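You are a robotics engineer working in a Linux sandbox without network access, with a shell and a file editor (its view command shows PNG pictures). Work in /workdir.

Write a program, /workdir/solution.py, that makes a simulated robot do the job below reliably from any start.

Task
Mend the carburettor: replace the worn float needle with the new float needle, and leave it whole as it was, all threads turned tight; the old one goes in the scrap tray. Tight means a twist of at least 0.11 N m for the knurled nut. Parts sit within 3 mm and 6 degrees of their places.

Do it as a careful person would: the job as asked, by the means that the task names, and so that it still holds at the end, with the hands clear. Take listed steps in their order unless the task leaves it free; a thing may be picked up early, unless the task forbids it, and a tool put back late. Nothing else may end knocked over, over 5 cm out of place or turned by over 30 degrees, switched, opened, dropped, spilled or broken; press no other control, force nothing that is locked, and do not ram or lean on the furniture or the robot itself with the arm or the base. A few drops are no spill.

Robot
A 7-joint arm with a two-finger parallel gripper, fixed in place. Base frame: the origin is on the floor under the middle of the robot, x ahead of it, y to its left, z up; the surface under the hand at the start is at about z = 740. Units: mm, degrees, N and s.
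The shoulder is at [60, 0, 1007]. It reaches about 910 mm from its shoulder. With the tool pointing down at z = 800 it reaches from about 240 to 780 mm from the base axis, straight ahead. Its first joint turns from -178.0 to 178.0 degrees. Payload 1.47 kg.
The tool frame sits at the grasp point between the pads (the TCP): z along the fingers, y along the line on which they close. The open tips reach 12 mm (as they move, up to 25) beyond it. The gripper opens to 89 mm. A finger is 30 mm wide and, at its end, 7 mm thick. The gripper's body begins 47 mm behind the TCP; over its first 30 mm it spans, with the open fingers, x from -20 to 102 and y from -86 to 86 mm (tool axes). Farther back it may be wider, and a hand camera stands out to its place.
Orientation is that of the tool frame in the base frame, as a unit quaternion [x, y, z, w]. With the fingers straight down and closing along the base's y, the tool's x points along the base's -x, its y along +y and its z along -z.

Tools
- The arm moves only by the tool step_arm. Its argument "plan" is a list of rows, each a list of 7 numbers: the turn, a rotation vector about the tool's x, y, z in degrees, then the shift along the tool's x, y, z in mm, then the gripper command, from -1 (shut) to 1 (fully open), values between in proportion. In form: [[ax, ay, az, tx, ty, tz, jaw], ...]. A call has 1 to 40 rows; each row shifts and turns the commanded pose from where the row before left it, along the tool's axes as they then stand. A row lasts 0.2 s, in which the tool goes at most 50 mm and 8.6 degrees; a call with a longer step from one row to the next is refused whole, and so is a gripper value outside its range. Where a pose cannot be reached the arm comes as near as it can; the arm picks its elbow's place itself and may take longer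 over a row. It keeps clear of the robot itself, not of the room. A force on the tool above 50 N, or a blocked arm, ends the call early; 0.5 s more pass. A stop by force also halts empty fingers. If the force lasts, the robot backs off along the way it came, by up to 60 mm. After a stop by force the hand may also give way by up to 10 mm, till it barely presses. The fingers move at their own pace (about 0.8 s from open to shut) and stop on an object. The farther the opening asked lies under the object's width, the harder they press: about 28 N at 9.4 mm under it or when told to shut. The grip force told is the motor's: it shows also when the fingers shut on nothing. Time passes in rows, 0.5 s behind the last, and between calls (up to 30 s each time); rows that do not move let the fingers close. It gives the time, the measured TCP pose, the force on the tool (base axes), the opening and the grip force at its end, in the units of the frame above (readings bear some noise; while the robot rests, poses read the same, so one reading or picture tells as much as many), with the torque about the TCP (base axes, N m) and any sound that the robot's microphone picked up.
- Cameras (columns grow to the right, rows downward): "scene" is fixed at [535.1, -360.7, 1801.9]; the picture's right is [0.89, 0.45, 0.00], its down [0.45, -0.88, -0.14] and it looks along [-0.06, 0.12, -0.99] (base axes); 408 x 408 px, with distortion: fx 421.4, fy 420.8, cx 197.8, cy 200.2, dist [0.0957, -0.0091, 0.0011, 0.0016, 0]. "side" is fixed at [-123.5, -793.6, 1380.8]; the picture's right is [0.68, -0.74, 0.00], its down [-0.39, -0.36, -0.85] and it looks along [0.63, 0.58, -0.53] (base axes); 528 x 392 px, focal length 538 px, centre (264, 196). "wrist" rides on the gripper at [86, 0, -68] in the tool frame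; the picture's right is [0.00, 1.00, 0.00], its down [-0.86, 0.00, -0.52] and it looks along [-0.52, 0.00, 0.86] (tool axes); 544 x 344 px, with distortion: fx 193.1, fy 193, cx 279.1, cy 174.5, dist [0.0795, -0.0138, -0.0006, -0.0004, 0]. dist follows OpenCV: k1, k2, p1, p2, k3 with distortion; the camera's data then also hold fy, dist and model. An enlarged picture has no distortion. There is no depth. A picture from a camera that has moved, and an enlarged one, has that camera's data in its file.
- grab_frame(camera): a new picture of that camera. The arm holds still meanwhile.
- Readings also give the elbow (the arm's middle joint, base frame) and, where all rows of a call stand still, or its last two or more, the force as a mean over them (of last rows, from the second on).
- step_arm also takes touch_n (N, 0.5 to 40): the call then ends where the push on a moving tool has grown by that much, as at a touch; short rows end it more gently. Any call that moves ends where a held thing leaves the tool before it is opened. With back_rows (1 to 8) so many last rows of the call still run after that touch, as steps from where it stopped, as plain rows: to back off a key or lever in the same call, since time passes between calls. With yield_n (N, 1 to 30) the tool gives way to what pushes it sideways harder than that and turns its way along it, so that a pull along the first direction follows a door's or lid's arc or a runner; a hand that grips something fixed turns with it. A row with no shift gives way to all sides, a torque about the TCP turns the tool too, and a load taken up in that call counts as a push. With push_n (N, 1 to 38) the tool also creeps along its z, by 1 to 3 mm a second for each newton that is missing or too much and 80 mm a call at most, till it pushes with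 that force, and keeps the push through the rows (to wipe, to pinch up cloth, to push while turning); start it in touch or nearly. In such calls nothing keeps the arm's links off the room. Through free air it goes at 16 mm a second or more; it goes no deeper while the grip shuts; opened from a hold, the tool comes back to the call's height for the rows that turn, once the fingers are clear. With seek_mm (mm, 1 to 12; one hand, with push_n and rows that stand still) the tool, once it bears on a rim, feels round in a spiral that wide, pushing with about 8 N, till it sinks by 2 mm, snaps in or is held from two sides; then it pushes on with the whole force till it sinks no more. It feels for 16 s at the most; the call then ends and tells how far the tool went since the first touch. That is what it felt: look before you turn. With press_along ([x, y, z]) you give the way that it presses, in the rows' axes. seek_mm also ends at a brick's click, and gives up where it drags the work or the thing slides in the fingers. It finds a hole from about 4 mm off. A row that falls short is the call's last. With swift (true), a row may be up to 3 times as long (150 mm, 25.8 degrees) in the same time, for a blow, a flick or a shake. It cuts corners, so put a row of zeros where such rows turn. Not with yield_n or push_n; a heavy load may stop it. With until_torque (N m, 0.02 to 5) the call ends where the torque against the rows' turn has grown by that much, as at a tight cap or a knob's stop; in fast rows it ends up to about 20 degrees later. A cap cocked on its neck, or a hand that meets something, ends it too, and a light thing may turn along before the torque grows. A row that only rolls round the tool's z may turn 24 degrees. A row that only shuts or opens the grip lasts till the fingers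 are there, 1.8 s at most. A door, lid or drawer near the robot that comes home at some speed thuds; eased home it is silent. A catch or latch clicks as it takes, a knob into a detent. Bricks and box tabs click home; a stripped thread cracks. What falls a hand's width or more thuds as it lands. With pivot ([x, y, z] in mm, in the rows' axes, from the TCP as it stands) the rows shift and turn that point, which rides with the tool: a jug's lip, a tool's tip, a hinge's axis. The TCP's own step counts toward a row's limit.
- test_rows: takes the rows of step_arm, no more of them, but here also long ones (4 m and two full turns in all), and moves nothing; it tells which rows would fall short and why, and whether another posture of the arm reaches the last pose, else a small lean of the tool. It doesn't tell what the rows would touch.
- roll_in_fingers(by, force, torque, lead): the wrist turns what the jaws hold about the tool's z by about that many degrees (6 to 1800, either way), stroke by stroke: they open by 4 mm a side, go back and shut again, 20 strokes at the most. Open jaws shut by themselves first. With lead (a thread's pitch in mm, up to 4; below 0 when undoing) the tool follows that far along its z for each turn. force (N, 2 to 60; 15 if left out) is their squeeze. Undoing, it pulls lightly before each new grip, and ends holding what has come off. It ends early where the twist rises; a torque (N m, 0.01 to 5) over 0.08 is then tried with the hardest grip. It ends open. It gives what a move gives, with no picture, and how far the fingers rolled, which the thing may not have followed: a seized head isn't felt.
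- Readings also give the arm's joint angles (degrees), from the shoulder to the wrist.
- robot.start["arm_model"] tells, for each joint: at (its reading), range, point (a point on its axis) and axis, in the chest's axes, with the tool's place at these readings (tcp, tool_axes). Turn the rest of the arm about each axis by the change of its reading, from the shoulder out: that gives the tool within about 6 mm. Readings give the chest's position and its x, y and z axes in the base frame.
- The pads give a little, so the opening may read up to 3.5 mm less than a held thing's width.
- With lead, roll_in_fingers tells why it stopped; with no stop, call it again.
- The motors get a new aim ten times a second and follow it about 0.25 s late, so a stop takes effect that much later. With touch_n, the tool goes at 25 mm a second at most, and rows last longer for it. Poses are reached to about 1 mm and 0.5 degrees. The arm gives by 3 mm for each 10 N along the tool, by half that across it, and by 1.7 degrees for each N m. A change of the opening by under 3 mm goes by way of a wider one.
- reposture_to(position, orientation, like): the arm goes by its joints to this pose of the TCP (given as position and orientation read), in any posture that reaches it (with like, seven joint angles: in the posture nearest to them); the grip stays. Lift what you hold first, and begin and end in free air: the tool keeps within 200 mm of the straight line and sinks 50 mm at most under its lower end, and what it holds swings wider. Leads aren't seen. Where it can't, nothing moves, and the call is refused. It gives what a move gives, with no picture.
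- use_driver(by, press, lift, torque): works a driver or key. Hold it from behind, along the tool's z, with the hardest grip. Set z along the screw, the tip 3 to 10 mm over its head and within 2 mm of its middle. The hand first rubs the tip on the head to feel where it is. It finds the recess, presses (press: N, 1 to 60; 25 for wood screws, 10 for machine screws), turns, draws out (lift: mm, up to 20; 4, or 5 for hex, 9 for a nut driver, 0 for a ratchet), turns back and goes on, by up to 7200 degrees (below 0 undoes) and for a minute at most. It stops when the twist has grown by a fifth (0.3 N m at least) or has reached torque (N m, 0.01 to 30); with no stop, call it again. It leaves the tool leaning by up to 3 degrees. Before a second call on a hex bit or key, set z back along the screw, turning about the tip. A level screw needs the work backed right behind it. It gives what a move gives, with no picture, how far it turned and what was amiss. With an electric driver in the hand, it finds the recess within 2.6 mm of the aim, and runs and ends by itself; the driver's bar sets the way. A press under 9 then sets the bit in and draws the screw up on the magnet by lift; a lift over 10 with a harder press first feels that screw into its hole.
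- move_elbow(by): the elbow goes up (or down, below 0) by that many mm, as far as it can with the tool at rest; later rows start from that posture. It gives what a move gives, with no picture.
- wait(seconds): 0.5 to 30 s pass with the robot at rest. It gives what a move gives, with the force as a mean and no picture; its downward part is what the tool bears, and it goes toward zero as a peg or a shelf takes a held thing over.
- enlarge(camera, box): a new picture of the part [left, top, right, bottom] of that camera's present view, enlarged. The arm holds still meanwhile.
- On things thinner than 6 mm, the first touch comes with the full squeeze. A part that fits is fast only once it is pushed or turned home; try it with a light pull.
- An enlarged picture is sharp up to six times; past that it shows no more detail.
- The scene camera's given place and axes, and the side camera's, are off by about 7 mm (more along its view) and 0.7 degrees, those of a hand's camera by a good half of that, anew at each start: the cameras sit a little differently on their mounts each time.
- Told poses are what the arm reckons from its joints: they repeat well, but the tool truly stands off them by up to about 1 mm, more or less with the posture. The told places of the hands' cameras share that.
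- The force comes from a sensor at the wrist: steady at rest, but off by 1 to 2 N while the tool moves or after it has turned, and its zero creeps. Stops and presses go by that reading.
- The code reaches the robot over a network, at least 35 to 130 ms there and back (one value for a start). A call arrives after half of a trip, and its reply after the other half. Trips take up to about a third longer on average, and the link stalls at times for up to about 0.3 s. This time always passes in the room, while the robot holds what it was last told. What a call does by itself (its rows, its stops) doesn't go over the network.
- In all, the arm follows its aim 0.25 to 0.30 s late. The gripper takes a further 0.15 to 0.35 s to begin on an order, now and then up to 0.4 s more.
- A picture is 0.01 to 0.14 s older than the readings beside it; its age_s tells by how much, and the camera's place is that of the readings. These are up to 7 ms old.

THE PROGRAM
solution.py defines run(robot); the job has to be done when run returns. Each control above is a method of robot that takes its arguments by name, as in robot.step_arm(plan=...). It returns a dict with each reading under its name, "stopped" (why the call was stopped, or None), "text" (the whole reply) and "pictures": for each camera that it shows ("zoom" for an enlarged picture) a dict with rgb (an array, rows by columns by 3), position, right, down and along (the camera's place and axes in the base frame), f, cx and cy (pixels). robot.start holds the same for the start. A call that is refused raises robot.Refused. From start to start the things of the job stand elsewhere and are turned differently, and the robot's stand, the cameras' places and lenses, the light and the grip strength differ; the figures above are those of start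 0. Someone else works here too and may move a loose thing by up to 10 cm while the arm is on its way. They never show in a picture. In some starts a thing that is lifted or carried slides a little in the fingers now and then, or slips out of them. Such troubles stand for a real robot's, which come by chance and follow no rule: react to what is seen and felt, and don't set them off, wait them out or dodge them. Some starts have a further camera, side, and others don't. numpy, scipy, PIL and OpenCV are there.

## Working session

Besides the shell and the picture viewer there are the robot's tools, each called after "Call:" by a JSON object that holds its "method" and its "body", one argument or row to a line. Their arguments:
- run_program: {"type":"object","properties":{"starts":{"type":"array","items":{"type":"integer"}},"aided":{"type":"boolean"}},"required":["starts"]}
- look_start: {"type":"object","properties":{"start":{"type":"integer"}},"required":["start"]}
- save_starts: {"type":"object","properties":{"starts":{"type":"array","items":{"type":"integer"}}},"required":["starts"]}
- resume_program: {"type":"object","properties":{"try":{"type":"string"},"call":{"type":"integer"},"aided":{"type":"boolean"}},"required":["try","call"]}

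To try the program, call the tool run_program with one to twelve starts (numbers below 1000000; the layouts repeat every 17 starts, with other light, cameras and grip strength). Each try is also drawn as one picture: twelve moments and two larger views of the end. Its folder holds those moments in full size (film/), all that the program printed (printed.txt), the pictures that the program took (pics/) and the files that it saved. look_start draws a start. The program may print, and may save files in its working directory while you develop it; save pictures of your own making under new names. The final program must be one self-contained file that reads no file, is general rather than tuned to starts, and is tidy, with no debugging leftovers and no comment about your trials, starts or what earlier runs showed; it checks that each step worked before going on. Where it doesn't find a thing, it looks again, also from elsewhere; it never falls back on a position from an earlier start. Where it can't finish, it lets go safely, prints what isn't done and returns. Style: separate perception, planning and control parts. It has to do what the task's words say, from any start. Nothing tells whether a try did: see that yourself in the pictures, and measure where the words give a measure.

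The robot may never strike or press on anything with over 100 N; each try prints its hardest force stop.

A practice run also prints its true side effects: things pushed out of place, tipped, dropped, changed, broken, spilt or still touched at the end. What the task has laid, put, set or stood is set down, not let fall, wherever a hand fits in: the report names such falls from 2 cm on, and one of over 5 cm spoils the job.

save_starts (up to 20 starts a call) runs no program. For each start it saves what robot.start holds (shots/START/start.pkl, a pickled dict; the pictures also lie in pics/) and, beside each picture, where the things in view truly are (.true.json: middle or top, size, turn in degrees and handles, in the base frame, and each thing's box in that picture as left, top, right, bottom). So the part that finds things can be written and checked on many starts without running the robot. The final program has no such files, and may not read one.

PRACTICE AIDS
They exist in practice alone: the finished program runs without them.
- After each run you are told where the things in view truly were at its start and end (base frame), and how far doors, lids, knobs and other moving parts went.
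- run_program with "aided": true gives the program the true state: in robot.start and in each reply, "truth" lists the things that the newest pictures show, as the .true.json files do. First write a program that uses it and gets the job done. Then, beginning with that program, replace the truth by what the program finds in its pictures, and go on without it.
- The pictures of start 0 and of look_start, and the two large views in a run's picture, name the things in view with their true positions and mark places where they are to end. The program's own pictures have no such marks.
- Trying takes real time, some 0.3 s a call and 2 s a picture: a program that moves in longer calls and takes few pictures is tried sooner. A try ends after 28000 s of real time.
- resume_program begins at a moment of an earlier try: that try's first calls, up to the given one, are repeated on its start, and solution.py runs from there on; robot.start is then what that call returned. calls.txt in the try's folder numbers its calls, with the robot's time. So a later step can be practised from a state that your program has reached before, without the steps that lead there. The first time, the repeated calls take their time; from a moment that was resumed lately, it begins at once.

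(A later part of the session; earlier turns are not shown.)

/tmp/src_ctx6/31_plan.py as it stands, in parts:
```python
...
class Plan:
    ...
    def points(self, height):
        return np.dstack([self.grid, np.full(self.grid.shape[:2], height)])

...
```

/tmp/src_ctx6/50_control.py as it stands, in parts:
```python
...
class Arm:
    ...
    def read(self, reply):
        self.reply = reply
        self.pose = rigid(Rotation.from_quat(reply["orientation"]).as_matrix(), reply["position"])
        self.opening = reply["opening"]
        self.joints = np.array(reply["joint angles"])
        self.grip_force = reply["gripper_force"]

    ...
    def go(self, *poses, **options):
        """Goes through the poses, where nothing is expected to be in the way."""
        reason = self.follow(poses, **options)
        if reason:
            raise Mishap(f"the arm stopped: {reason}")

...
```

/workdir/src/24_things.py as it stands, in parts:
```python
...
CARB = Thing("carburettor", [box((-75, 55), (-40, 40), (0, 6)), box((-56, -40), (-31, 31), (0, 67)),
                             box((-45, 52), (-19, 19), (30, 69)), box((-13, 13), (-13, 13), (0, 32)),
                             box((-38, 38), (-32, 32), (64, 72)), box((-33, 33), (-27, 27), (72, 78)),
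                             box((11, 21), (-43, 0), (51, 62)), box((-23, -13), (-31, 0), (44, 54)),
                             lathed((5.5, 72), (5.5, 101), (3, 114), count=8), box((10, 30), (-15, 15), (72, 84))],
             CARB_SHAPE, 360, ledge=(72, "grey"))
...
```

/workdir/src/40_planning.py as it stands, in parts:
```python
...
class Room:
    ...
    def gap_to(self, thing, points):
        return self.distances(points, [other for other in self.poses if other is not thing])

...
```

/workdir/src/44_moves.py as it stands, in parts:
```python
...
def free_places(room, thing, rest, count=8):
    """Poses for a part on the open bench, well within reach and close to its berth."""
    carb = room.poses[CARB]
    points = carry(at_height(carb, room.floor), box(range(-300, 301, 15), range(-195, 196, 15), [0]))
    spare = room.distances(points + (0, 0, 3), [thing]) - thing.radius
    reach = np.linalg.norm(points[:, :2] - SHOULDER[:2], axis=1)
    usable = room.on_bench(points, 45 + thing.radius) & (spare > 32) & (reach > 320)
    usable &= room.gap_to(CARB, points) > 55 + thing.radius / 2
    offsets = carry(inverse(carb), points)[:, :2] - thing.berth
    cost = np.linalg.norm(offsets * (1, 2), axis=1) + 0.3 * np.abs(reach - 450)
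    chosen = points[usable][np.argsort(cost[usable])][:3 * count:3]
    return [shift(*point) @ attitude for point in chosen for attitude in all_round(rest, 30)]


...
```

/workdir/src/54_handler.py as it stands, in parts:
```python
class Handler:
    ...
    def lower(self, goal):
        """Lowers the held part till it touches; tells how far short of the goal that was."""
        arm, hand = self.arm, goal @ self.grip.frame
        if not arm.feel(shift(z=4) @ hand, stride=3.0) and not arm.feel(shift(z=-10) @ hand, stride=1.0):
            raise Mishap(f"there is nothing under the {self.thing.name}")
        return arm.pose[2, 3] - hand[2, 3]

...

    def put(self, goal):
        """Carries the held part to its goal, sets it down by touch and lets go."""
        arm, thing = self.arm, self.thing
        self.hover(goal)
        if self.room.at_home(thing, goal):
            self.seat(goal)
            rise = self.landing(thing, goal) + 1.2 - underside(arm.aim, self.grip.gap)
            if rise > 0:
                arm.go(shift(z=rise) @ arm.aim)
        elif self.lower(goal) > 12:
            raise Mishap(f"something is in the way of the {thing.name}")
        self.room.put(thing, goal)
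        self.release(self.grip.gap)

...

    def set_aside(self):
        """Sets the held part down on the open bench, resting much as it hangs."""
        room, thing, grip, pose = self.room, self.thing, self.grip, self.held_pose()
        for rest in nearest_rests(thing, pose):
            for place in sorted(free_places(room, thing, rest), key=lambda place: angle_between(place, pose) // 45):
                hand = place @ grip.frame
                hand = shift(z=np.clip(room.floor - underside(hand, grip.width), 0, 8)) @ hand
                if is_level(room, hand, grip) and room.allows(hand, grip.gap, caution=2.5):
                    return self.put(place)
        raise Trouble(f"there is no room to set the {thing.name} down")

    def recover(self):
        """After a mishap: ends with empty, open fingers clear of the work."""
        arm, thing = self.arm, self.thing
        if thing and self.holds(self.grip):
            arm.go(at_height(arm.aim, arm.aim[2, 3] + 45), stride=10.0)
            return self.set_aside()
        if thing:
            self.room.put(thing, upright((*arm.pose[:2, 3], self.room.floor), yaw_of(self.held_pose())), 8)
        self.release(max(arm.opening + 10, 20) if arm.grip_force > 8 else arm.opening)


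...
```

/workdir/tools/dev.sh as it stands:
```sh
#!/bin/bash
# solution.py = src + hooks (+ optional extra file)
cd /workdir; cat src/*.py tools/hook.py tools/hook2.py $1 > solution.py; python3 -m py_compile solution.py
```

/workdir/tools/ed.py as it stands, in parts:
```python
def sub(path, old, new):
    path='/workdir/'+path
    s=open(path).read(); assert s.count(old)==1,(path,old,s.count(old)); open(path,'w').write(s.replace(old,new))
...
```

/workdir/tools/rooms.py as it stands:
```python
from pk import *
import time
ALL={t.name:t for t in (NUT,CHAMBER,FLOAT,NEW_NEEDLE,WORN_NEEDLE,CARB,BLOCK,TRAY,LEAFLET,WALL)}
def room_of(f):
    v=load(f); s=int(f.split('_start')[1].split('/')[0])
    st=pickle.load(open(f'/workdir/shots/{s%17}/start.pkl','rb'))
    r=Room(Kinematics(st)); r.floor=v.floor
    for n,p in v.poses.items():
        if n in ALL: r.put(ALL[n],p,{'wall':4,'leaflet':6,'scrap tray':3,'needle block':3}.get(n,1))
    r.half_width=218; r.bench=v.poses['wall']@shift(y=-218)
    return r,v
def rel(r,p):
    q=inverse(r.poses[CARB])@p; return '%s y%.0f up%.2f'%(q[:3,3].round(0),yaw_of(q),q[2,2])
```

View /tmp/a.png

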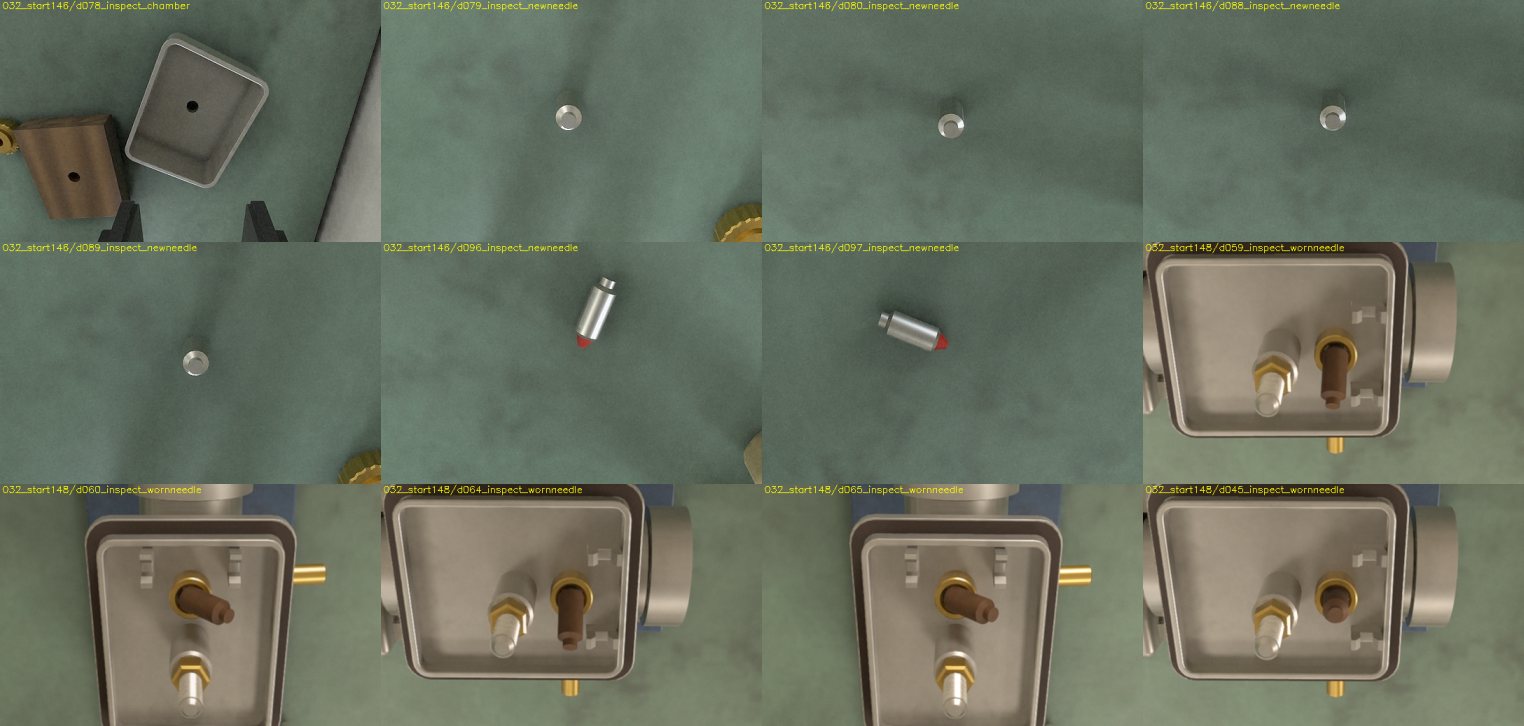

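```bash
cd /workdir && cat tools/ed.py && python3 - <<'E'
import sys; sys.path.insert(0,'tools')
from ed import *
sub('54_handler','''    def put(self, goal):
        """Carries the held part to its goal, sets it down by touch and lets go."""''','''    def put(self, goal, leeway=12.0):
        """Carries the held part to its goal, sets it down by touch, at most `leeway` too high, and lets go."""''')
sub('54_handler','''        elif self.lower(goal) > 12:
            raise''','''        elif self.lower(goal) > leeway:
            self.room.bumps.append(arm.aim)
            raise''')
sub('54_handler','''    def set_aside(self):''','''    def set_aside(self, **options):''')
sub('54_handler','''return self.put(place)''','''return self.put(place, **options)''')
sub('54_handler','''            return self.set_aside()
        if thing:''','''            return self.set_aside(leeway=np.inf)
        if thing:''')
sub('44_moves','''    usable &= room.gap_to(CARB, points) > 55 + thing.radius / 2
''','''    usable &= room.gap_to(CARB, points) > 55 + thing.radius / 2
    for bump in room.bumps:
        usable &= np.linalg.norm(points[:, :2] - bump[:2, 3], axis=1) > 45
''')
E
tools/dev.sh; cat src/22_shapes.py src/30_perception.py src/31_plan.py
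```

```text
def sub(path, old, new):
    path='/workdir/'+path
    s=open(path).read(); assert s.count(old)==1,(path,old,s.count(old)); open(path,'w').write(s.replace(old,new))
def cut(path, start, end, new):
    path='/workdir/'+path
    s=open(path).read(); a=s.index(start); b=s.index(end,a) if end else len(s); open(path,'w').write(s[:a]+new+s[b:])
# What the cameras look for: convex solids and flat marks, each with a cue and a material.  A cue weighs
# the logarithms of red, green and blue so that the sum is higher inside the outline than outside; ANY
# takes every edge.  A material's tint is the logarithm of red and of blue over green, less the bench's.
WARM, RED, BLUE = (5, 0, -5), (12, -12, 0), (-5, 0, 5)
DARK, LIGHT, ANY = (-1.5, -1.5, -1.5), (1.5, 1.5, 1.5), (0, 0, 0)
BENCH_TINT = (-0.15, -0.22)
TINTS = dict(bench=(0, 0), blue=(-0.02, 0.33), grey=(0.2, 0.06), cream=(0.27, -0.19), brass=(0.39, -0.64),
             brown=(0.46, -0.18), red=(0.9, 0.1))
Solid = namedtuple("Solid", "corners cue material facing", defaults=(None, 0))


def mark(corners, cue, facing=1, material=None):
    """A flat outline that shows only from above (facing 1) or only from below (-1)."""
    return Solid(corners, cue, material, facing)


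def moved(pose, solids):
    return [solid._replace(corners=carry(pose, solid.corners)) for solid in solids]


def mirrored(solids):
    return solids + [solid._replace(corners=solid.corners * (1, -1, 1)) for solid in solids]


def against(ground, solids):
    """The solids as they show before a ground: where a colour gives no cue there, any edge has to do."""
    def stands_out(solid):
        return ground == "bench" or solid.material == "red" or ground == "grey" and solid.cue == WARM

    return [solid if solid.cue is None or stands_out(solid) else
            solid._replace(cue=ANY, material=None if solid.material == ground else solid.material) for solid in solids]


def finger_shape(opening, cue=None):
    half, tip = opening / 2, tip_reach(opening)

    def slab(width, inner, outer, start, end, radius):
        flat = rounded((-width, width), (tip - start, tip - end), (half + inner, half + outer), radius, 4)
        return flat[:, [0, 2, 1]]

    return mirrored([Solid(slab(14.5, 0, 2.5, 33, 1.4, 2.2), cue), Solid(slab(16, 2, 6.9, 35, 0.7, 2.7), cue),
                     Solid(slab(8, 6, 13.9, 45, 10.7, 1), cue), Solid(slab(17, -2, 30, 70, 29, 1), None)])


def needle_shape(cue, body, tip):
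    return [Solid(lathed((0.9, 0), (2.7, 2.8)), cue, tip),
            Solid(lathed((2.7, 2.8), (3.5, 4.4), (3.5, 16.8), (2.0, 17.7)), cue, body),
            Solid(lathed((2.0, 17.7), (2.0, 20.1)), cue, body)]


NUT_SHAPE = [Solid(lathed((10.7, 4.2), (10.7, 13.2), (10.2, 14)), WARM, "brass"),
             Solid(lathed((8.3, 0), (8.3, 4.2)), WARM, "brass"),
             mark(lathed((10.2, 14)), ANY), mark(lathed((3, 0)), DARK, -1)]
CHAMBER_TOP = [mark(rounded((-35, 35), (-29, 29), (33.1,), 7), ANY, material="grey")]
CHAMBER_SHAPE = [Solid(rounded((-35, 35), (-29, 29), (0, 33.1), 7), ANY, "grey"), *CHAMBER_TOP,
                 mark(lathed((7.5, 35)), ANY), mark(rounded((-33, 33), (-27, 27), (0,), 5.5), DARK, -1)]
FLOAT_SHAPE = mirrored([Solid(pebble((-24.7, 9), (8.1, 22.5), (0.2, 23.8), 4.3), WARM, "cream"),
                        Solid(box((6.4, 26.3), (8.1, 10), (20.6, 22.7)), WARM, "brass"),
                        Solid(box((24.3, 26.3), (8.1, 10), (8.3, 22.7)), WARM)]) + [
    Solid(box((10.9, 21.3), (-9, 9), (21.1, 22.1)), WARM, "brass"),
    Solid(lathed((1.2, -16), (1.2, 16), at=(25.3, 8.3), count=12)[:, [0, 2, 1]], LIGHT)]
NEW_NEEDLE_SHAPE = needle_shape(RED, "grey", "red") + [mark(lathed((3.5, 16.8)), LIGHT), mark(lathed((2, 20.1)), ANY)]
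WORN_NEEDLE_SHAPE = needle_shape(RED, "brown", "brown")
BODY_SHAPE = [Solid(box((-74.5, 54.7), (-40, 40), (0, 6)), BLUE, "blue"),
              Solid(box((-55.3, -50.3), (-30, 30), (5, 66)), BLUE),
              Solid(box((-50, 52), (-18, 18), (32, 68)), None, "grey"),
              Solid(rounded((-37, 37), (-31, 31), (66, 72), 7), None)]
CARB_SHAPE = BODY_SHAPE + moved(shift(z=72), CHAMBER_TOP) + moved(shift(z=107), NUT_SHAPE)

# ======================================================================================================
# Perception
# ======================================================================================================

class View:
    """One picture, with the pose of the camera that took it."""

    def __init__(self, picture, pose=None):
        axes = np.column_stack([picture["right"], picture["down"], picture["along"]])
        self.pose = rigid(axes, picture["position"]) if pose is None else pose
        self.rgb = np.asarray(picture["rgb"])
        self.size = np.array(self.rgb.shape[1::-1])
        self.focal = np.array([picture["f"], picture.get("fy", picture["f"])])
        self.centre = np.array([picture["cx"], picture["cy"]]) - 0.5
        self.dist = np.array(picture.get("dist", np.zeros(5)), float)
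        self.hand, self.opening = None, None

    def project(self, points):
        local = (np.asarray(points, float) - self.pose[:3, 3]) @ self.pose[:3, :3]
        depth = np.maximum(local[..., 2], 1e-3)
        x, y = np.clip(local[..., 0] / depth, -2, 2), np.clip(local[..., 1] / depth, -1.5, 1.5)
        k1, k2, p1, p2, _ = self.dist
        r2 = x * x + y * y
        radial = 1 + k1 * r2 + k2 * r2 * r2
        return self.centre + self.focal * np.stack([x * radial + 2 * p1 * x * y + p2 * (r2 + 2 * x * x),
                                                    y * radial + 2 * p2 * x * y + p1 * (r2 + 2 * y * y)], -1)

    def shows(self, pixels, border=0):
        return ((pixels >= border) & (pixels <= self.size - 1 - border)).all(-1)

    def lookup(self, image, pixels):
        """The image's values at these pixels."""
        at = np.clip(np.rint(pixels).astype(int), 0, self.size - 1)
        return image[at[..., 1], at[..., 0]]

    def mask(self, outlines, grow=0):
        """The pixels inside the convex hulls of these sets of pixels."""
        image = np.zeros(self.size[::-1], np.uint8)
        for pixels in outlines:
            cv2.fillConvexPoly(image, cv2.convexHull(np.rint(8 * pixels).astype(np.int32)), 1, shift=3)
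        return cv2.dilate(image, np.ones((2 * grow + 1,) * 2, np.uint8)) > 0

    @cached_property
    def logs(self):
        """Logarithms of the colours: light and shade add the same to all three."""
        return np.log(cv2.GaussianBlur(self.rgb.astype(np.float32), (0, 0), 0.7) + 6)

    @cached_property
    def materials(self):
        """For each pixel, how much its tint looks like each material's; the bench gives the colour cast."""
        tints = self.logs[..., ::2] - self.logs[..., 1:2]
        sample, cast = tints[::4, ::4].reshape(-1, 2), np.array(BENCH_TINT)
        for radius in (0.12, 0.09, 0.07, 0.05):
            near = sample[np.linalg.norm(sample - cast, axis=1) < radius]
            cast = (near.sum(0) + 0.02 * len(sample) * cast) / (len(near) + 0.02 * len(sample))
        gaps = np.linalg.norm(tints[:, :, None] - cast - np.array(list(TINTS.values())), axis=3)
        weights = np.exp(-gaps / 0.03) + 1e-30
        return (weights / weights.sum(2, keepdims=True)).astype(np.float32)

    @cached_property
    def hidden(self):
        """The pixels that the hand's own fingers cover."""
        if self.hand is None:
            return self.mask([])
        outlines = [self.project(carry(self.hand, solid.corners)) for solid in finger_shape(self.opening)]
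        return self.mask(outlines, 3)

    def pixels_per_mm(self, point):
        return self.focal[0] / max((point - self.pose[:3, 3]) @ self.pose[:3, 2], 1.0)


class Eyes:
    """Takes pictures, and knows how the hand camera truly sits on the hand."""

    def __init__(self, robot, arm):
        self.robot, self.arm = robot, arm
        self.first = robot.start["pictures"]
        self.mount = inverse(arm.pose) @ View(self.first["wrist"]).pose

    def view_of(self, camera, picture):
        if camera != "wrist":
            return View(picture)
        view = View(picture, self.arm.pose @ self.mount)
        view.hand, view.opening = self.arm.pose, self.arm.opening
        return view

    def picture(self, camera="wrist"):
        return self.view_of(camera, self.robot.grab_frame(camera=camera)["pictures"][camera])

    def close_up(self, point, radius, camera="wrist"):
        """An enlarged picture of what lies within `radius` of the point."""
        whole = self.view_of(camera, self.first[camera])
        corners = whole.project(point + radius * np.vstack([whole.pose[:3, :2].T, -whole.pose[:3, :2].T]))
        half = whole.size * np.clip(((corners.max(0) - corners.min(0)) / whole.size).max(), 1 / 6, 1) / 2
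        centre = np.clip(whole.project(point), half, whole.size - half)
        window = [int(round(edge)) for edge in (*(centre - half), *(centre + half))]
        return self.view_of(camera, self.robot.enlarge(camera=camera, box=window)["pictures"]["zoom"])

    def calibrate(self):
        """Finds the hand camera's true place on the hand from its pictures of the fingers."""
        sights = []
        for opening in (8, 40, 70):
            self.arm.set_opening(opening)
            view = self.close_up(carry(self.arm.pose, (5, 0, 12)), max(22, 0.36 * opening + 12))
            view.hand = None
            sights.append((view, moved(inverse(self.mount), finger_shape(self.arm.opening, DARK))))
        camera = sights[0][0].pose
        fit = fit_outline(sights, camera, (12, 12, 16, 0, 0, 0), camera[:3, :3])
        fit = fit_outline(sights, fit.pose, (1, 1, 1, 0.1, 0.1, 0.1), camera[:3, :3])
        if fit.support < 0.4:
            raise Mishap("the fingers do not show clearly")
        self.mount = self.mount @ inverse(fit.pose) @ camera


# ---- Searching the bench, seen from straight above ---------------------------------------------------

Match = namedtuple("Match", "pose score")


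def brim_height(corners):
    """The height of a solid's outline as it is seen from far above."""
    seen = (corners[:, :2] - corners[:, :2].mean(0)) * (1 + 1e-4 * corners[:, 2:])
    return corners[cv2.convexHull(seen.astype(np.float32), returnPoints=False)[:, 0], 2].mean()


class Plan:
    """A square of the bench, with the materials that some views show over each of its cells."""

    def __init__(self, views, centre, radius, cell, ground="bench"):
        ticks = np.arange(-radius, radius + cell / 2, cell)
        self.views, self.cell, self.ground = views, cell, ground
        self.grid = np.stack(np.meshgrid(centre[0] + ticks, centre[1] + ticks), -1)
        self.levels = {}

    def points(self, height):
        return np.dstack([self.grid, np.full(self.grid.shape[:2], height)])

    def layer(self, material, height):
        """How much the cells look like the material at this height; zero where no view shows them."""
        height = round(height / self.cell) * self.cell
        if height not in self.levels:
            total, count = 0.0, 0
            for view in self.views:
                pixels = view.project(self.points(height))
                seen = (view.shows(pixels) & ~view.lookup(view.hidden, pixels))[..., None]
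                total, count = total + seen * view.lookup(view.materials, pixels), count + seen
            self.levels[height] = (total / np.maximum(count, 1)).astype(np.float32)
        return self.levels[height][..., list(TINTS).index(material)]

    def stencil(self, outlines, half):
        """The cells round the origin that the outlines cover."""
        image = np.zeros((8 * half + 4,) * 2, np.uint8)
        for corners in outlines:
            cells = np.rint(8 * (4 * (corners[:, :2] / self.cell + half) + 1.5)).astype(np.int32)
            cv2.fillConvexPoly(image, cv2.convexHull(cells), 255, shift=3)
        return cv2.resize(image, (2 * half + 1,) * 2, interpolation=cv2.INTER_AREA).astype(np.float32) / 255

    def mean_under(self, stencil, layer):
        return cv2.filter2D(layer, -1, stencil / stencil.sum(), borderType=cv2.BORDER_CONSTANT)

    def likeness(self, solids, floor):
        """For each cell, how much it looks as if the solids stood there, with free ground round them."""
        solids = sorted((solid for solid in solids if solid.material), key=lambda solid: -solid.corners[:, 2].max())
        if not solids:
            return np.zeros(self.grid.shape[:2])
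        extent = max(np.abs(solid.corners[:, :2]).max() for solid in solids)
        band = int(np.ceil(np.clip(extent / 3, 4, 14) / self.cell))
        half = int(extent / self.cell) + band + 2
        brush = cv2.getStructuringElement(cv2.MORPH_ELLIPSE, (2 * band + 1,) * 2)
        covered, scores = self.stencil([], half), []
        for material in dict.fromkeys(solid.material for solid in solids):
            own = [solid.corners for solid in solids if solid.material == material]
            inside = self.stencil(own, half)
            shown = inside * (1 - covered)
            if shown.sum() > 0.2 * inside.sum():
                layer = self.layer(material, floor + brim_height(own[0]))
                scores.append(self.mean_under(shown, layer)
                              - self.mean_under(cv2.dilate(inside, brush) - inside, layer))
            covered = np.maximum(covered, inside)
        free = self.mean_under(cv2.dilate(covered, brush) - covered, self.layer(self.ground, floor))
        return np.maximum(np.mean(scores, 0), 0) * (0.4 + 0.6 * free)

    def search(self, solids, attitudes, floor=BENCH, count=1, apart=25.0, allowed=True):
        """The places that look most like the solids in one of these attitudes, best first."""
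        maps = np.array([self.likeness(moved(attitude, solids), floor) for attitude in attitudes])
        best, matches = maps.max(0) * allowed, []
        for _ in range(count):
            cell = np.unravel_index(best.argmax(), best.shape)
            attitude = attitudes[maps[:, cell[0], cell[1]].argmax()]
            matches.append(Match(shift(*self.grid[cell], floor) @ attitude, float(best[cell])))
            best = best * (np.linalg.norm(self.grid - self.grid[cell], axis=2) > apart)
        return matches

    def bench(self):
        """The bench as a strip: a pose on its middle line with y toward the wall, and its half width."""
        green = (self.layer("bench", BENCH) > 0.7).astype(np.uint8)
        cells = self.points(BENCH)[cv2.morphologyEx(green, cv2.MORPH_OPEN, np.ones((5, 5), np.uint8)) > 0]
        if not len(cells):
            raise Trouble("the bench is not to be seen")
        middle = cells.mean(0)
        frames = [upright(middle, bearing(middle) + yaw) for yaw in np.arange(-180.0, 0.0)]
        spans = [np.percentile((cells - middle) @ frame[:3, 1], (0.2, 99.8)) for frame in frames]
        frame, span = min(zip(frames, spans), key=lambda pair: np.ptp(pair[1]))
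        return frame @ shift(y=span.mean()), np.ptp(span) / 2

    def footprint(self, corners, attitudes, allowed):
        """Where a big thing stands of which only the near edges show: free bench ends at its outline."""
        half = int(np.linalg.norm(corners[:, :2], axis=1).max() / self.cell) + 5
        brush, free, maps = np.ones((7, 7), np.uint8), self.layer("bench", BENCH), []
        for attitude in attitudes:
            inside = self.stencil([carry(attitude, corners)], half)
            maps.append(self.mean_under(cv2.dilate(inside, brush) - inside, free) - self.mean_under(inside, free)
                        - self.mean_under(inside - cv2.erode(inside, brush), free))
        maps = np.array(maps) * allowed
        index, *cell = np.unravel_index(maps.argmax(), maps.shape)
        return Match(shift(*self.grid[tuple(cell)], BENCH) @ attitudes[index], float(maps.max()))


def all_round(rest=np.eye(4), step=15, span=360):
    return [turn("z", yaw) @ rest for yaw in np.arange(0, span, step)]

Traceback (most recent call last):
  File "<stdin>", line 3, in <module>
  File "/workdir/tools/ed.py", line 3, in sub
    s=open(path).read(); assert s.count(old)==1,(path,old,s.count(old)); open(path,'w').write(s.replace(old,new))
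      ~~~~^^^^^^
FileNotFoundError: [Errno 2] No such file or directory: '/workdir/54_handler'
```

```bash
cd /workdir && cat > tools/ed.py <<'E'
import os
def _p(path): return '/workdir/'+path if os.path.exists('/workdir/'+path) else '/workdir/src/%s.py'%path
def sub(path, old, new):
    path=_p(path)
    s=open(path).read(); assert s.count(old)==1,(path,old,s.count(old)); open(path,'w').write(s.replace(old,new))
def cut(path, start, end, new):
    path=_p(path)
    s=open(path).read(); a=s.index(start); b=s.index(end,a) if end else len(s); open(path,'w').write(s[:a]+new+s[b:])
E
python3 - <<'E'
import sys; sys.path.insert(0,'tools')
from ed import *
sub('54_handler','''    def put(self, goal):
        """Carries the held part to its goal, sets it down by touch and lets go."""''','''    def put(self, goal, leeway=12.0):
        """Carries the held part to its goal, sets it down by touch, at most `leeway` too high, and lets go."""''')
sub('54_handler','''        elif self.lower(goal) > 12:
            raise''','''        elif self.lower(goal) > leeway:
            self.room.bumps.append(arm.aim)
            raise''')
sub('54_handler','''    def set_aside(self):''','''    def set_aside(self, **options):''')
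sub('54_handler','''return self.put(place)''','''return self.put(place, **options)''')
sub('54_handler','''            return self.set_aside()
        if thing:''','''            return self.set_aside(leeway=np.inf)
        if thing:''')
sub('44_moves','''    usable &= room.gap_to(CARB, points) > 55 + thing.radius / 2
''','''    usable &= room.gap_to(CARB, points) > 55 + thing.radius / 2
    for bump in room.bumps:
        usable &= np.linalg.norm(points[:, :2] - bump[:2, 3], axis=1) > 45
''')
E
sed -i 's/_wrap(Handler,.lower./&/' tools/hook.py; tools/dev.sh; cat tools/rep.py tools/slips.py
```

```text
"""rep.py RUN [starts]: anomalies of each try"""
import sys,glob,re
run=sys.argv[1]
ds=sorted(glob.glob(f'/workdir/runs/{run}_start*'),key=lambda d:int(d.split('start')[1]))
for d in ds:
    s=d.split('start')[1]
    if sys.argv[2:] and s not in sys.argv[2:]: continue
    try: L=open(d+'/said.txt').read().splitlines()
    except Exception: print(s,'no said'); continue
    out=[]; last=None
    for l in L:
        b=l.split('] ',1)[-1]; n=l[1:].split()[0] if l.startswith('[') else ''
        t=None
        if b.startswith('RAISE'): t=re.sub(r"RAISE in (\w+) \w+\('(.*)'\)",r'!\1:\2',b).replace('the arm stopped: stopped in','').replace('; the commanded pose is now the measured one','').replace('the ','')[:70]
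        elif b.startswith(('askew','shove','SABO','try_travel','TUMBLE','SOUND','NEG')): t=b[:60]
        elif b.startswith('spot') and int(n)>25: t='spot'
        elif b.startswith(('recognise','confirm')):
            m=re.match(r'(\w+) ([a-z ]+) ([\d.]+)',b); e=re.search(r'err \[(.*?)\]',b)
            err=max(abs(float(x)) for x in e.group(1).split()[:2]) if e else 0
            if float(m.group(3))<0.48: t='%s%s'%(m.group(1)[0],m.group(3)[1:])
            elif err>2.2: t='%s %s %s ERR%.0f'%(m.group(1)[0],m.group(2),m.group(3),err)
            elif ' up1.00' not in b and float(re.search(r'up(-?[\d.]+)',b).group(1))<0.98: t='%s %s'%(m.group(2),re.search(r'up-?[\d.]+',b).group(0))
        elif b.startswith('lower') and abs(float(b.split()[-1]))>2.3: t='short %s %s'%(b.split('[')[0][6:].strip(),b.split()[-1])
        elif b.startswith('tip_astray') and float(b.split()[1])>1.2: t=b[:15]
        elif b.startswith('END'): t=b
        elif 'Traceback' in b or 'Error' in b: t=b[:100]
        if t and t!=last: out.append((n+':' if t[0] in '!aSs' else '')+t)
        if t: last=t
    st=[l for l in open(d+'/printed.txt') if l.startswith(('Stopped','The hand is not'))]
    print('==',s,'L%d'%(int(s)%17),L[-1].split(']')[0][1:],'|',' | '.join(out)[:1100],' '.join(x[:90] for x in st))
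import sys; sys.path.insert(0,'/workdir/tools')
from rooms import *
import re
for run in sorted(glob.glob('/workdir/runs/0[123]*_start*')):
    try: L=open(run+'/log.txt').read().split('\n')
    except OSError: continue
    if len(sys.argv)>1 and not any(a in run for a in sys.argv[1:]): continue
    C=None
    for i,l in enumerate(L):
        if 'left the tool' in l and not l.startswith('   #'):
            if C is None:
                C=load(sorted(glob.glob(run+'/d*.pkl'))[-1]).poses['carburettor']
            P=lambda l:carry(inverse(C),np.array(re.search(r' p\[(.*?)\]',l).group(1).split(),float))
            prev=[k for k in L[:i] if not k.startswith('   #')][-1]
            what=[k for k in L[:i] if re.search(r'# (take|undo)',k)][-1]
            name=re.search(r'take (.*?) yaw',what).group(1) if 'take' in what else 'nut*'
            nxt=[k for k in L[i:] if re.search(r'# (recognise|confirm) '+name.strip('*')+r' 0\.[4-9]',k)]
            res=re.search(r'\[.*?\] y\S+ up\S+',nxt[0]).group(0) if nxt else 'LOST'
            print(run[14:],name,'from',P(prev).round(0),'at',P(l).round(0),re.search(r'row \d+',l).group(0),re.search(r' n\d+',l).group(0),'->',res)
```

Call:
{"method": "run_program", "body": {
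  "starts": [150,151,152,153,154,155,156,157,158,159,160,161]
}}

```text
start 150: the program ran to its end; ended at 737 s after 368 calls; force stops 0; side effects: none; picture: runs/033_start150/film.png
truly, at the start (base frame, mm): new float needle middle [348.0, 369.0, 743.0], turned -141.0 degrees; float chamber middle [417.0, 297.0, 829.0], turned -45.0 degrees; knurled nut middle [417.0, 297.0, 854.0], turned -45.0 degrees; carb scrap top [537.0, 134.0, 744.0], turned -45.0 degrees; needle block middle [332.0, 453.0, 750.0], turned -45.0 degrees
truly, at the end (base frame, mm): float chamber middle [417.0, 297.0, 829.0], turned -45.0 degrees; knurled nut middle [417.0, 297.0, 854.0], turned -104.0 degrees; worn float needle middle [537.0, 134.0, 754.0], turned -75.0 degrees; carb scrap top [537.0, 134.0, 744.0], turned -45.0 degrees; needle block middle [332.0, 453.0, 750.0], turned -45.0 degrees; scrap tray middle [537.0, 134.0, 752.0], turned -45.0 degrees; carburettor leaflet middle [753.0, 152.0, 873.0], turned -46.0 degrees
Trying again: the fingers have not closed on the float.
[368 t737] END cpu 46 j3max 35 j7max 146

start 151: the program ran to its end; ended at 638 s after 340 calls; force stops 0; side effects: none; picture: runs/033_start151/film.png
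truly, at the start (base frame, mm): new float needle middle [334.0, -54.0, 750.0], turned -119.0 degrees; float chamber middle [405.0, -185.0, 829.0], turned -90.0 degrees; knurled nut middle [405.0, -185.0, 854.0], turned -90.0 degrees; carb scrap top [375.0, -385.0, 744.0], turned -90.0 degrees; needle block middle [455.0, -15.0, 750.0], turned -90.0 degrees
truly, at the end (base frame, mm): float chamber middle [405.0, -185.0, 829.0], turned -90.0 degrees; knurled nut middle [405.0, -185.0, 854.0], turned -162.0 degrees; worn float needle middle [374.0, -384.0, 754.0], turned -120.0 degrees; carb scrap top [375.0, -385.0, 744.0], turned -90.0 degrees; needle block middle [455.0, -15.0, 750.0], turned -90.0 degrees; scrap tray middle [375.0, -385.0, 752.0], turned -90.0 degrees; carburettor leaflet middle [543.0, -500.0, 873.0], turned -92.0 degrees
[340 t638] END cpu 36 j3max 64 j7max 142

start 152: the program ran to its end; ended at 607 s after 322 calls; force stops 0; side effects: none; picture: runs/033_start152/film.png
truly, at the start (base frame, mm): new float needle middle [415.0, 378.0, 750.0], turned -26.0 degrees; float chamber middle [559.0, 297.0, 829.0], turned -45.0 degrees; knurled nut middle [559.0, 297.0, 854.0], turned -45.0 degrees; carb scrap top [642.0, 371.0, 744.0], turned 53.0 degrees
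truly, at the end (base frame, mm): new float needle middle [570.0, 286.0, 822.0], turned -61.0 degrees; float chamber middle [558.0, 297.0, 829.0], turned -45.0 degrees; knurled nut middle [559.0, 297.0, 854.0], turned 74.0 degrees; worn float needle middle [643.0, 370.0, 754.0], turned -6.0 degrees; carb scrap top [642.0, 371.0, 744.0], turned 53.0 degrees; scrap tray middle [642.0, 371.0, 752.0], turned 53.0 degrees; needle block middle [474.0, 453.0, 750.0], turned -45.0 degrees; carburettor leaflet middle [877.0, 142.0, 873.0], turned -50.0 degrees
[322 t607] END cpu 39 j3max 42 j7max 141

start 153: the program ran to its end; ended at 692 s after 381 calls; force stops 0; side effects: none; picture: runs/033_start153/film.png
truly, at the start (base frame, mm): new float needle middle [550.0, 105.0, 750.0], turned -127.0 degrees; float chamber middle [455.0, -135.0, 829.0], turned -90.0 degrees; knurled nut middle [455.0, -135.0, 854.0], turned -90.0 degrees; carb scrap top [550.0, -158.0, 744.0], turned -91.0 degrees; needle block middle [505.0, 35.0, 750.0], turned -90.0 degrees
truly, at the end (base frame, mm): float chamber middle [455.0, -135.0, 829.0], turned -90.0 degrees; knurled nut middle [455.0, -135.0, 854.0], turned 13.0 degrees; worn float needle middle [551.0, -157.0, 754.0], turned -121.0 degrees; carb scrap top [550.0, -158.0, 744.0], turned -91.0 degrees; scrap tray middle [550.0, -158.0, 752.0], turned -91.0 degrees; needle block middle [505.0, 35.0, 750.0], turned -90.0 degrees; carburettor leaflet middle [585.0, -465.0, 873.0], turned -93.0 degrees
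Trying again: the chamber does not go into its place.
[381 t692] END cpu 38 j3max 34 j7max 145

start 154: the program ran to its end; ended at 839 s after 435 calls; force stops 0; side effects: none; picture: runs/033_start154/film.png
truly, at the start (base frame, mm): new float needle middle [412.0, 259.0, 743.0], turned -162.0 degrees; float chamber middle [453.0, 332.0, 829.0], turned -45.0 degrees; knurled nut middle [453.0, 332.0, 854.0], turned -45.0 degrees; carb scrap top [573.0, 170.0, 744.0], turned -45.0 degrees
truly, at the end (base frame, mm): float chamber middle [452.0, 333.0, 829.0], turned -45.0 degrees; knurled nut middle [453.0, 332.0, 854.0], turned -7.0 degrees; worn float needle middle [572.0, 170.0, 754.0], turned -76.0 degrees; carb scrap top [573.0, 170.0, 744.0], turned -45.0 degrees; needle block middle [368.0, 488.0, 750.0], turned -45.0 degrees; scrap tray middle [573.0, 170.0, 752.0], turned -45.0 degrees; carburettor leaflet middle [794.0, 172.0, 873.0], turned -45.0 degrees
Trying again: the fingers have not closed on the chamber.
Trying again: the nut does not go into its place.
[435 t839] END cpu 48 j3max 46 j7max 149

start 155: the program ran to its end; ended at 700 s after 362 calls; force stops 0; side effects: none; picture: runs/033_start155/film.png
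truly, at the start (base frame, mm): new float needle middle [459.0, 144.0, 743.0], turned 106.0 degrees; float chamber middle [455.0, -85.0, 829.0], turned -90.0 degrees; knurled nut middle [455.0, -85.0, 854.0], turned -90.0 degrees; carb scrap top [425.0, -285.0, 744.0], turned -90.0 degrees; scrap tray middle [425.0, -285.0, 752.0], turned -90.0 degrees; carburettor leaflet middle [597.0, -386.0, 873.0], turned -91.0 degrees
truly, at the end (base frame, mm): float chamber middle [455.0, -85.0, 829.0], turned -90.0 degrees; knurled nut middle [455.0, -85.0, 854.0], turned -138.0 degrees; worn float needle middle [425.0, -284.0, 754.0], turned -120.0 degrees; carb scrap top [425.0, -285.0, 744.0], turned -90.0 degrees; needle block middle [505.0, 85.0, 750.0], turned -90.0 degrees; scrap tray middle [425.0, -285.0, 752.0], turned -90.0 degrees; carburettor leaflet middle [597.0, -386.0, 873.0], turned -91.0 degrees
[362 t700] END cpu 44 j3max 45 j7max 163

start 156: the program ran to its end; ended at 645 s after 339 calls; force stops 0; side effects: none; picture: runs/033_start156/film.png
truly, at the start (base frame, mm): float chamber middle [523.0, 191.0, 829.0], turned -45.0 degrees; knurled nut middle [523.0, 191.0, 854.0], turned -45.0 degrees; carb scrap top [578.0, 289.0, 744.0], turned 62.0 degrees
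truly, at the end (base frame, mm): float chamber middle [524.0, 191.0, 829.0], turned -45.0 degrees; knurled nut middle [523.0, 191.0, 854.0], turned -79.0 degrees; worn float needle middle [578.0, 287.0, 754.0], turned -88.0 degrees; carb scrap top [578.0, 289.0, 744.0], turned 62.0 degrees; scrap tray middle [578.0, 289.0, 752.0], turned 62.0 degrees; needle block middle [438.0, 346.0, 750.0], turned -45.0 degrees; carburettor leaflet middle [804.0, -32.0, 873.0], turned -62.0 degrees
Trying again: the fingers met something on their way to the chamber.
[339 t645] END cpu 38 j3max 38 j7max 124

start 157: the program ran to its end; ended at 708 s after 354 calls; force stops 0; side effects: none; picture: runs/033_start157/film.png
truly, at the start (base frame, mm): new float needle middle [414.0, -184.0, 743.0], turned -89.0 degrees; float chamber middle [455.0, -85.0, 829.0], turned -90.0 degrees; knurled nut middle [455.0, -85.0, 854.0], turned -90.0 degrees; carb scrap top [425.0, -285.0, 744.0], turned -90.0 degrees; needle block middle [505.0, 85.0, 750.0], turned -90.0 degrees
truly, at the end (base frame, mm): new float needle middle [455.0, -101.0, 822.0], turned -104.0 degrees; float chamber middle [455.0, -85.0, 829.0], turned -90.0 degrees; knurled nut middle [455.0, -85.0, 854.0], turned -140.0 degrees; worn float needle middle [427.0, -283.0, 754.0], turned -121.0 degrees; carb scrap top [425.0, -285.0, 744.0], turned -90.0 degrees; needle block middle [505.0, 85.0, 750.0], turned -90.0 degrees; scrap tray middle [425.0, -285.0, 752.0], turned -90.0 degrees; carburettor leaflet middle [591.0, -412.0, 873.0], turned -89.0 degrees
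[354 t708] END cpu 41 j3max 55 j7max 156

start 158: the program ran to its end; ended at 1012 s after 536 calls; force stops 0; side effects: none; picture: runs/033_start158/film.png
truly, at the start (base frame, mm): float chamber middle [405.0, -185.0, 829.0], turned -90.0 degrees; knurled nut middle [405.0, -185.0, 854.0], turned -90.0 degrees; carb scrap top [375.0, -385.0, 744.0], turned -90.0 degrees; scrap tray middle [375.0, -385.0, 752.0], turned -90.0 degrees; carburettor leaflet middle [541.0, -519.0, 873.0], turned -90.0 degrees
truly, at the end (base frame, mm): twin float middle [405.0, -186.0, 824.0], turned -90.0 degrees; float chamber middle [597.0, 97.0, 757.0], turned -119.0 degrees; knurled nut middle [388.0, 69.0, 747.0], turned -120.0 degrees; carb scrap top [375.0, -385.0, 744.0], turned -90.0 degrees; needle block middle [455.0, -15.0, 750.0], turned -90.0 degrees
[190 t379] step_arm STOPPED: stopped in row 10: the held thing left the tool; the commanded pose is now the measured one
Trying again: the arm stopped: stopped in row 10: the held thing left the tool; the commanded pose is now the measured one.
Trying again: the chamber does not go into its place.
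Trying again: there is no clear way for the hand.
Trying again: there is no clear way for the hand.
Trying again: there is no clear way for the hand.
Trying again: there is no clear way for the hand.
Trying again: there is no clear way for the hand.
Trying again: there is no clear way for the hand.
Trying again: there is no clear way for the hand.
Trying again: there is no clear way for the hand.
Trying again: there is no clear way for the hand.
Trying again: there is no clear way for the hand.
Trying again: there is no clear way for the hand.
Trying again: there is no clear way for the hand.
Stopped: too many tries went wrong. Not done: put the chamber back; screw the nut tight.
[536 t1012] END cpu 135 j3max 61 j7max 165

start 159: the program ran to its end; ended at 633 s after 329 calls; force stops 0; side effects: none; picture: runs/033_start159/film.png
truly, at the start (base frame, mm): new float needle middle [437.0, 229.0, 750.0], turned -99.0 degrees; float chamber middle [488.0, 297.0, 829.0], turned -45.0 degrees; knurled nut middle [488.0, 297.0, 854.0], turned -45.0 degrees; carb scrap top [608.0, 134.0, 744.0], turned -45.0 degrees; scrap tray middle [608.0, 134.0, 752.0], turned -45.0 degrees
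truly, at the end (base frame, mm): float chamber middle [487.0, 297.0, 829.0], turned -45.0 degrees; knurled nut middle [488.0, 297.0, 854.0], turned -107.0 degrees; worn float needle middle [609.0, 134.0, 754.0], turned -75.0 degrees; carb scrap top [608.0, 134.0, 744.0], turned -45.0 degrees; needle block middle [403.0, 453.0, 750.0], turned -45.0 degrees; scrap tray middle [608.0, 134.0, 752.0], turned -45.0 degrees; carburettor leaflet middle [822.0, 152.0, 873.0], turned -45.0 degrees
[329 t633] END cpu 36 j3max 47 j7max 136

start 160: the program ran to its end; ended at 732 s after 377 calls; force stops 0; side effects: none; picture: runs/033_start160/film.png
truly, at the start (base frame, mm): float chamber middle [453.0, 262.0, 829.0], turned -45.0 degrees; knurled nut middle [453.0, 262.0, 854.0], turned -45.0 degrees; carb scrap top [516.0, 362.0, 744.0], turned -138.0 degrees; scrap tray middle [516.0, 362.0, 752.0], turned -138.0 degrees; needle block middle [368.0, 417.0, 750.0], turned -45.0 degrees; carburettor leaflet middle [729.0, 145.0, 873.0], turned -46.0 degrees
truly, at the end (base frame, mm): float chamber middle [453.0, 262.0, 829.0], turned -44.0 degrees; knurled nut middle [453.0, 262.0, 854.0], turned 47.0 degrees; worn float needle middle [517.0, 359.0, 754.0], turned 11.0 degrees; carb scrap top [516.0, 362.0, 744.0], turned -138.0 degrees; scrap tray middle [516.0, 362.0, 752.0], turned -138.0 degrees; needle block middle [368.0, 417.0, 750.0], turned -45.0 degrees; carburettor leaflet middle [729.0, 145.0, 873.0], turned -46.0 degrees
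Trying again: the fingers met something on their way to the float.
[377 t732] END cpu 44 j3max 52 j7max 144

start 161: the program ran to its end; ended at 654 s after 331 calls; force stops 0; side effects: none; picture: runs/033_start161/film.png
truly, at the start (base frame, mm): float chamber middle [488.0, 297.0, 829.0], turned -45.0 degrees; knurled nut middle [488.0, 297.0, 854.0], turned -45.0 degrees; carb scrap top [552.0, 380.0, 744.0], turned -149.0 degrees
truly, at the end (base frame, mm): float chamber middle [488.0, 297.0, 829.0], turned -45.0 degrees; knurled nut middle [488.0, 297.0, 854.0], turned 29.0 degrees; worn float needle middle [553.0, 381.0, 754.0], turned 31.0 degrees; carb scrap top [552.0, 380.0, 744.0], turned -149.0 degrees; scrap tray middle [552.0, 380.0, 752.0], turned -149.0 degrees; needle block middle [403.0, 453.0, 750.0], turned -45.0 degrees; carburettor leaflet middle [710.0, 112.0, 873.0], turned -63.0 degrees
[331 t654] END cpu 37 j3max 36 j7max 156
```

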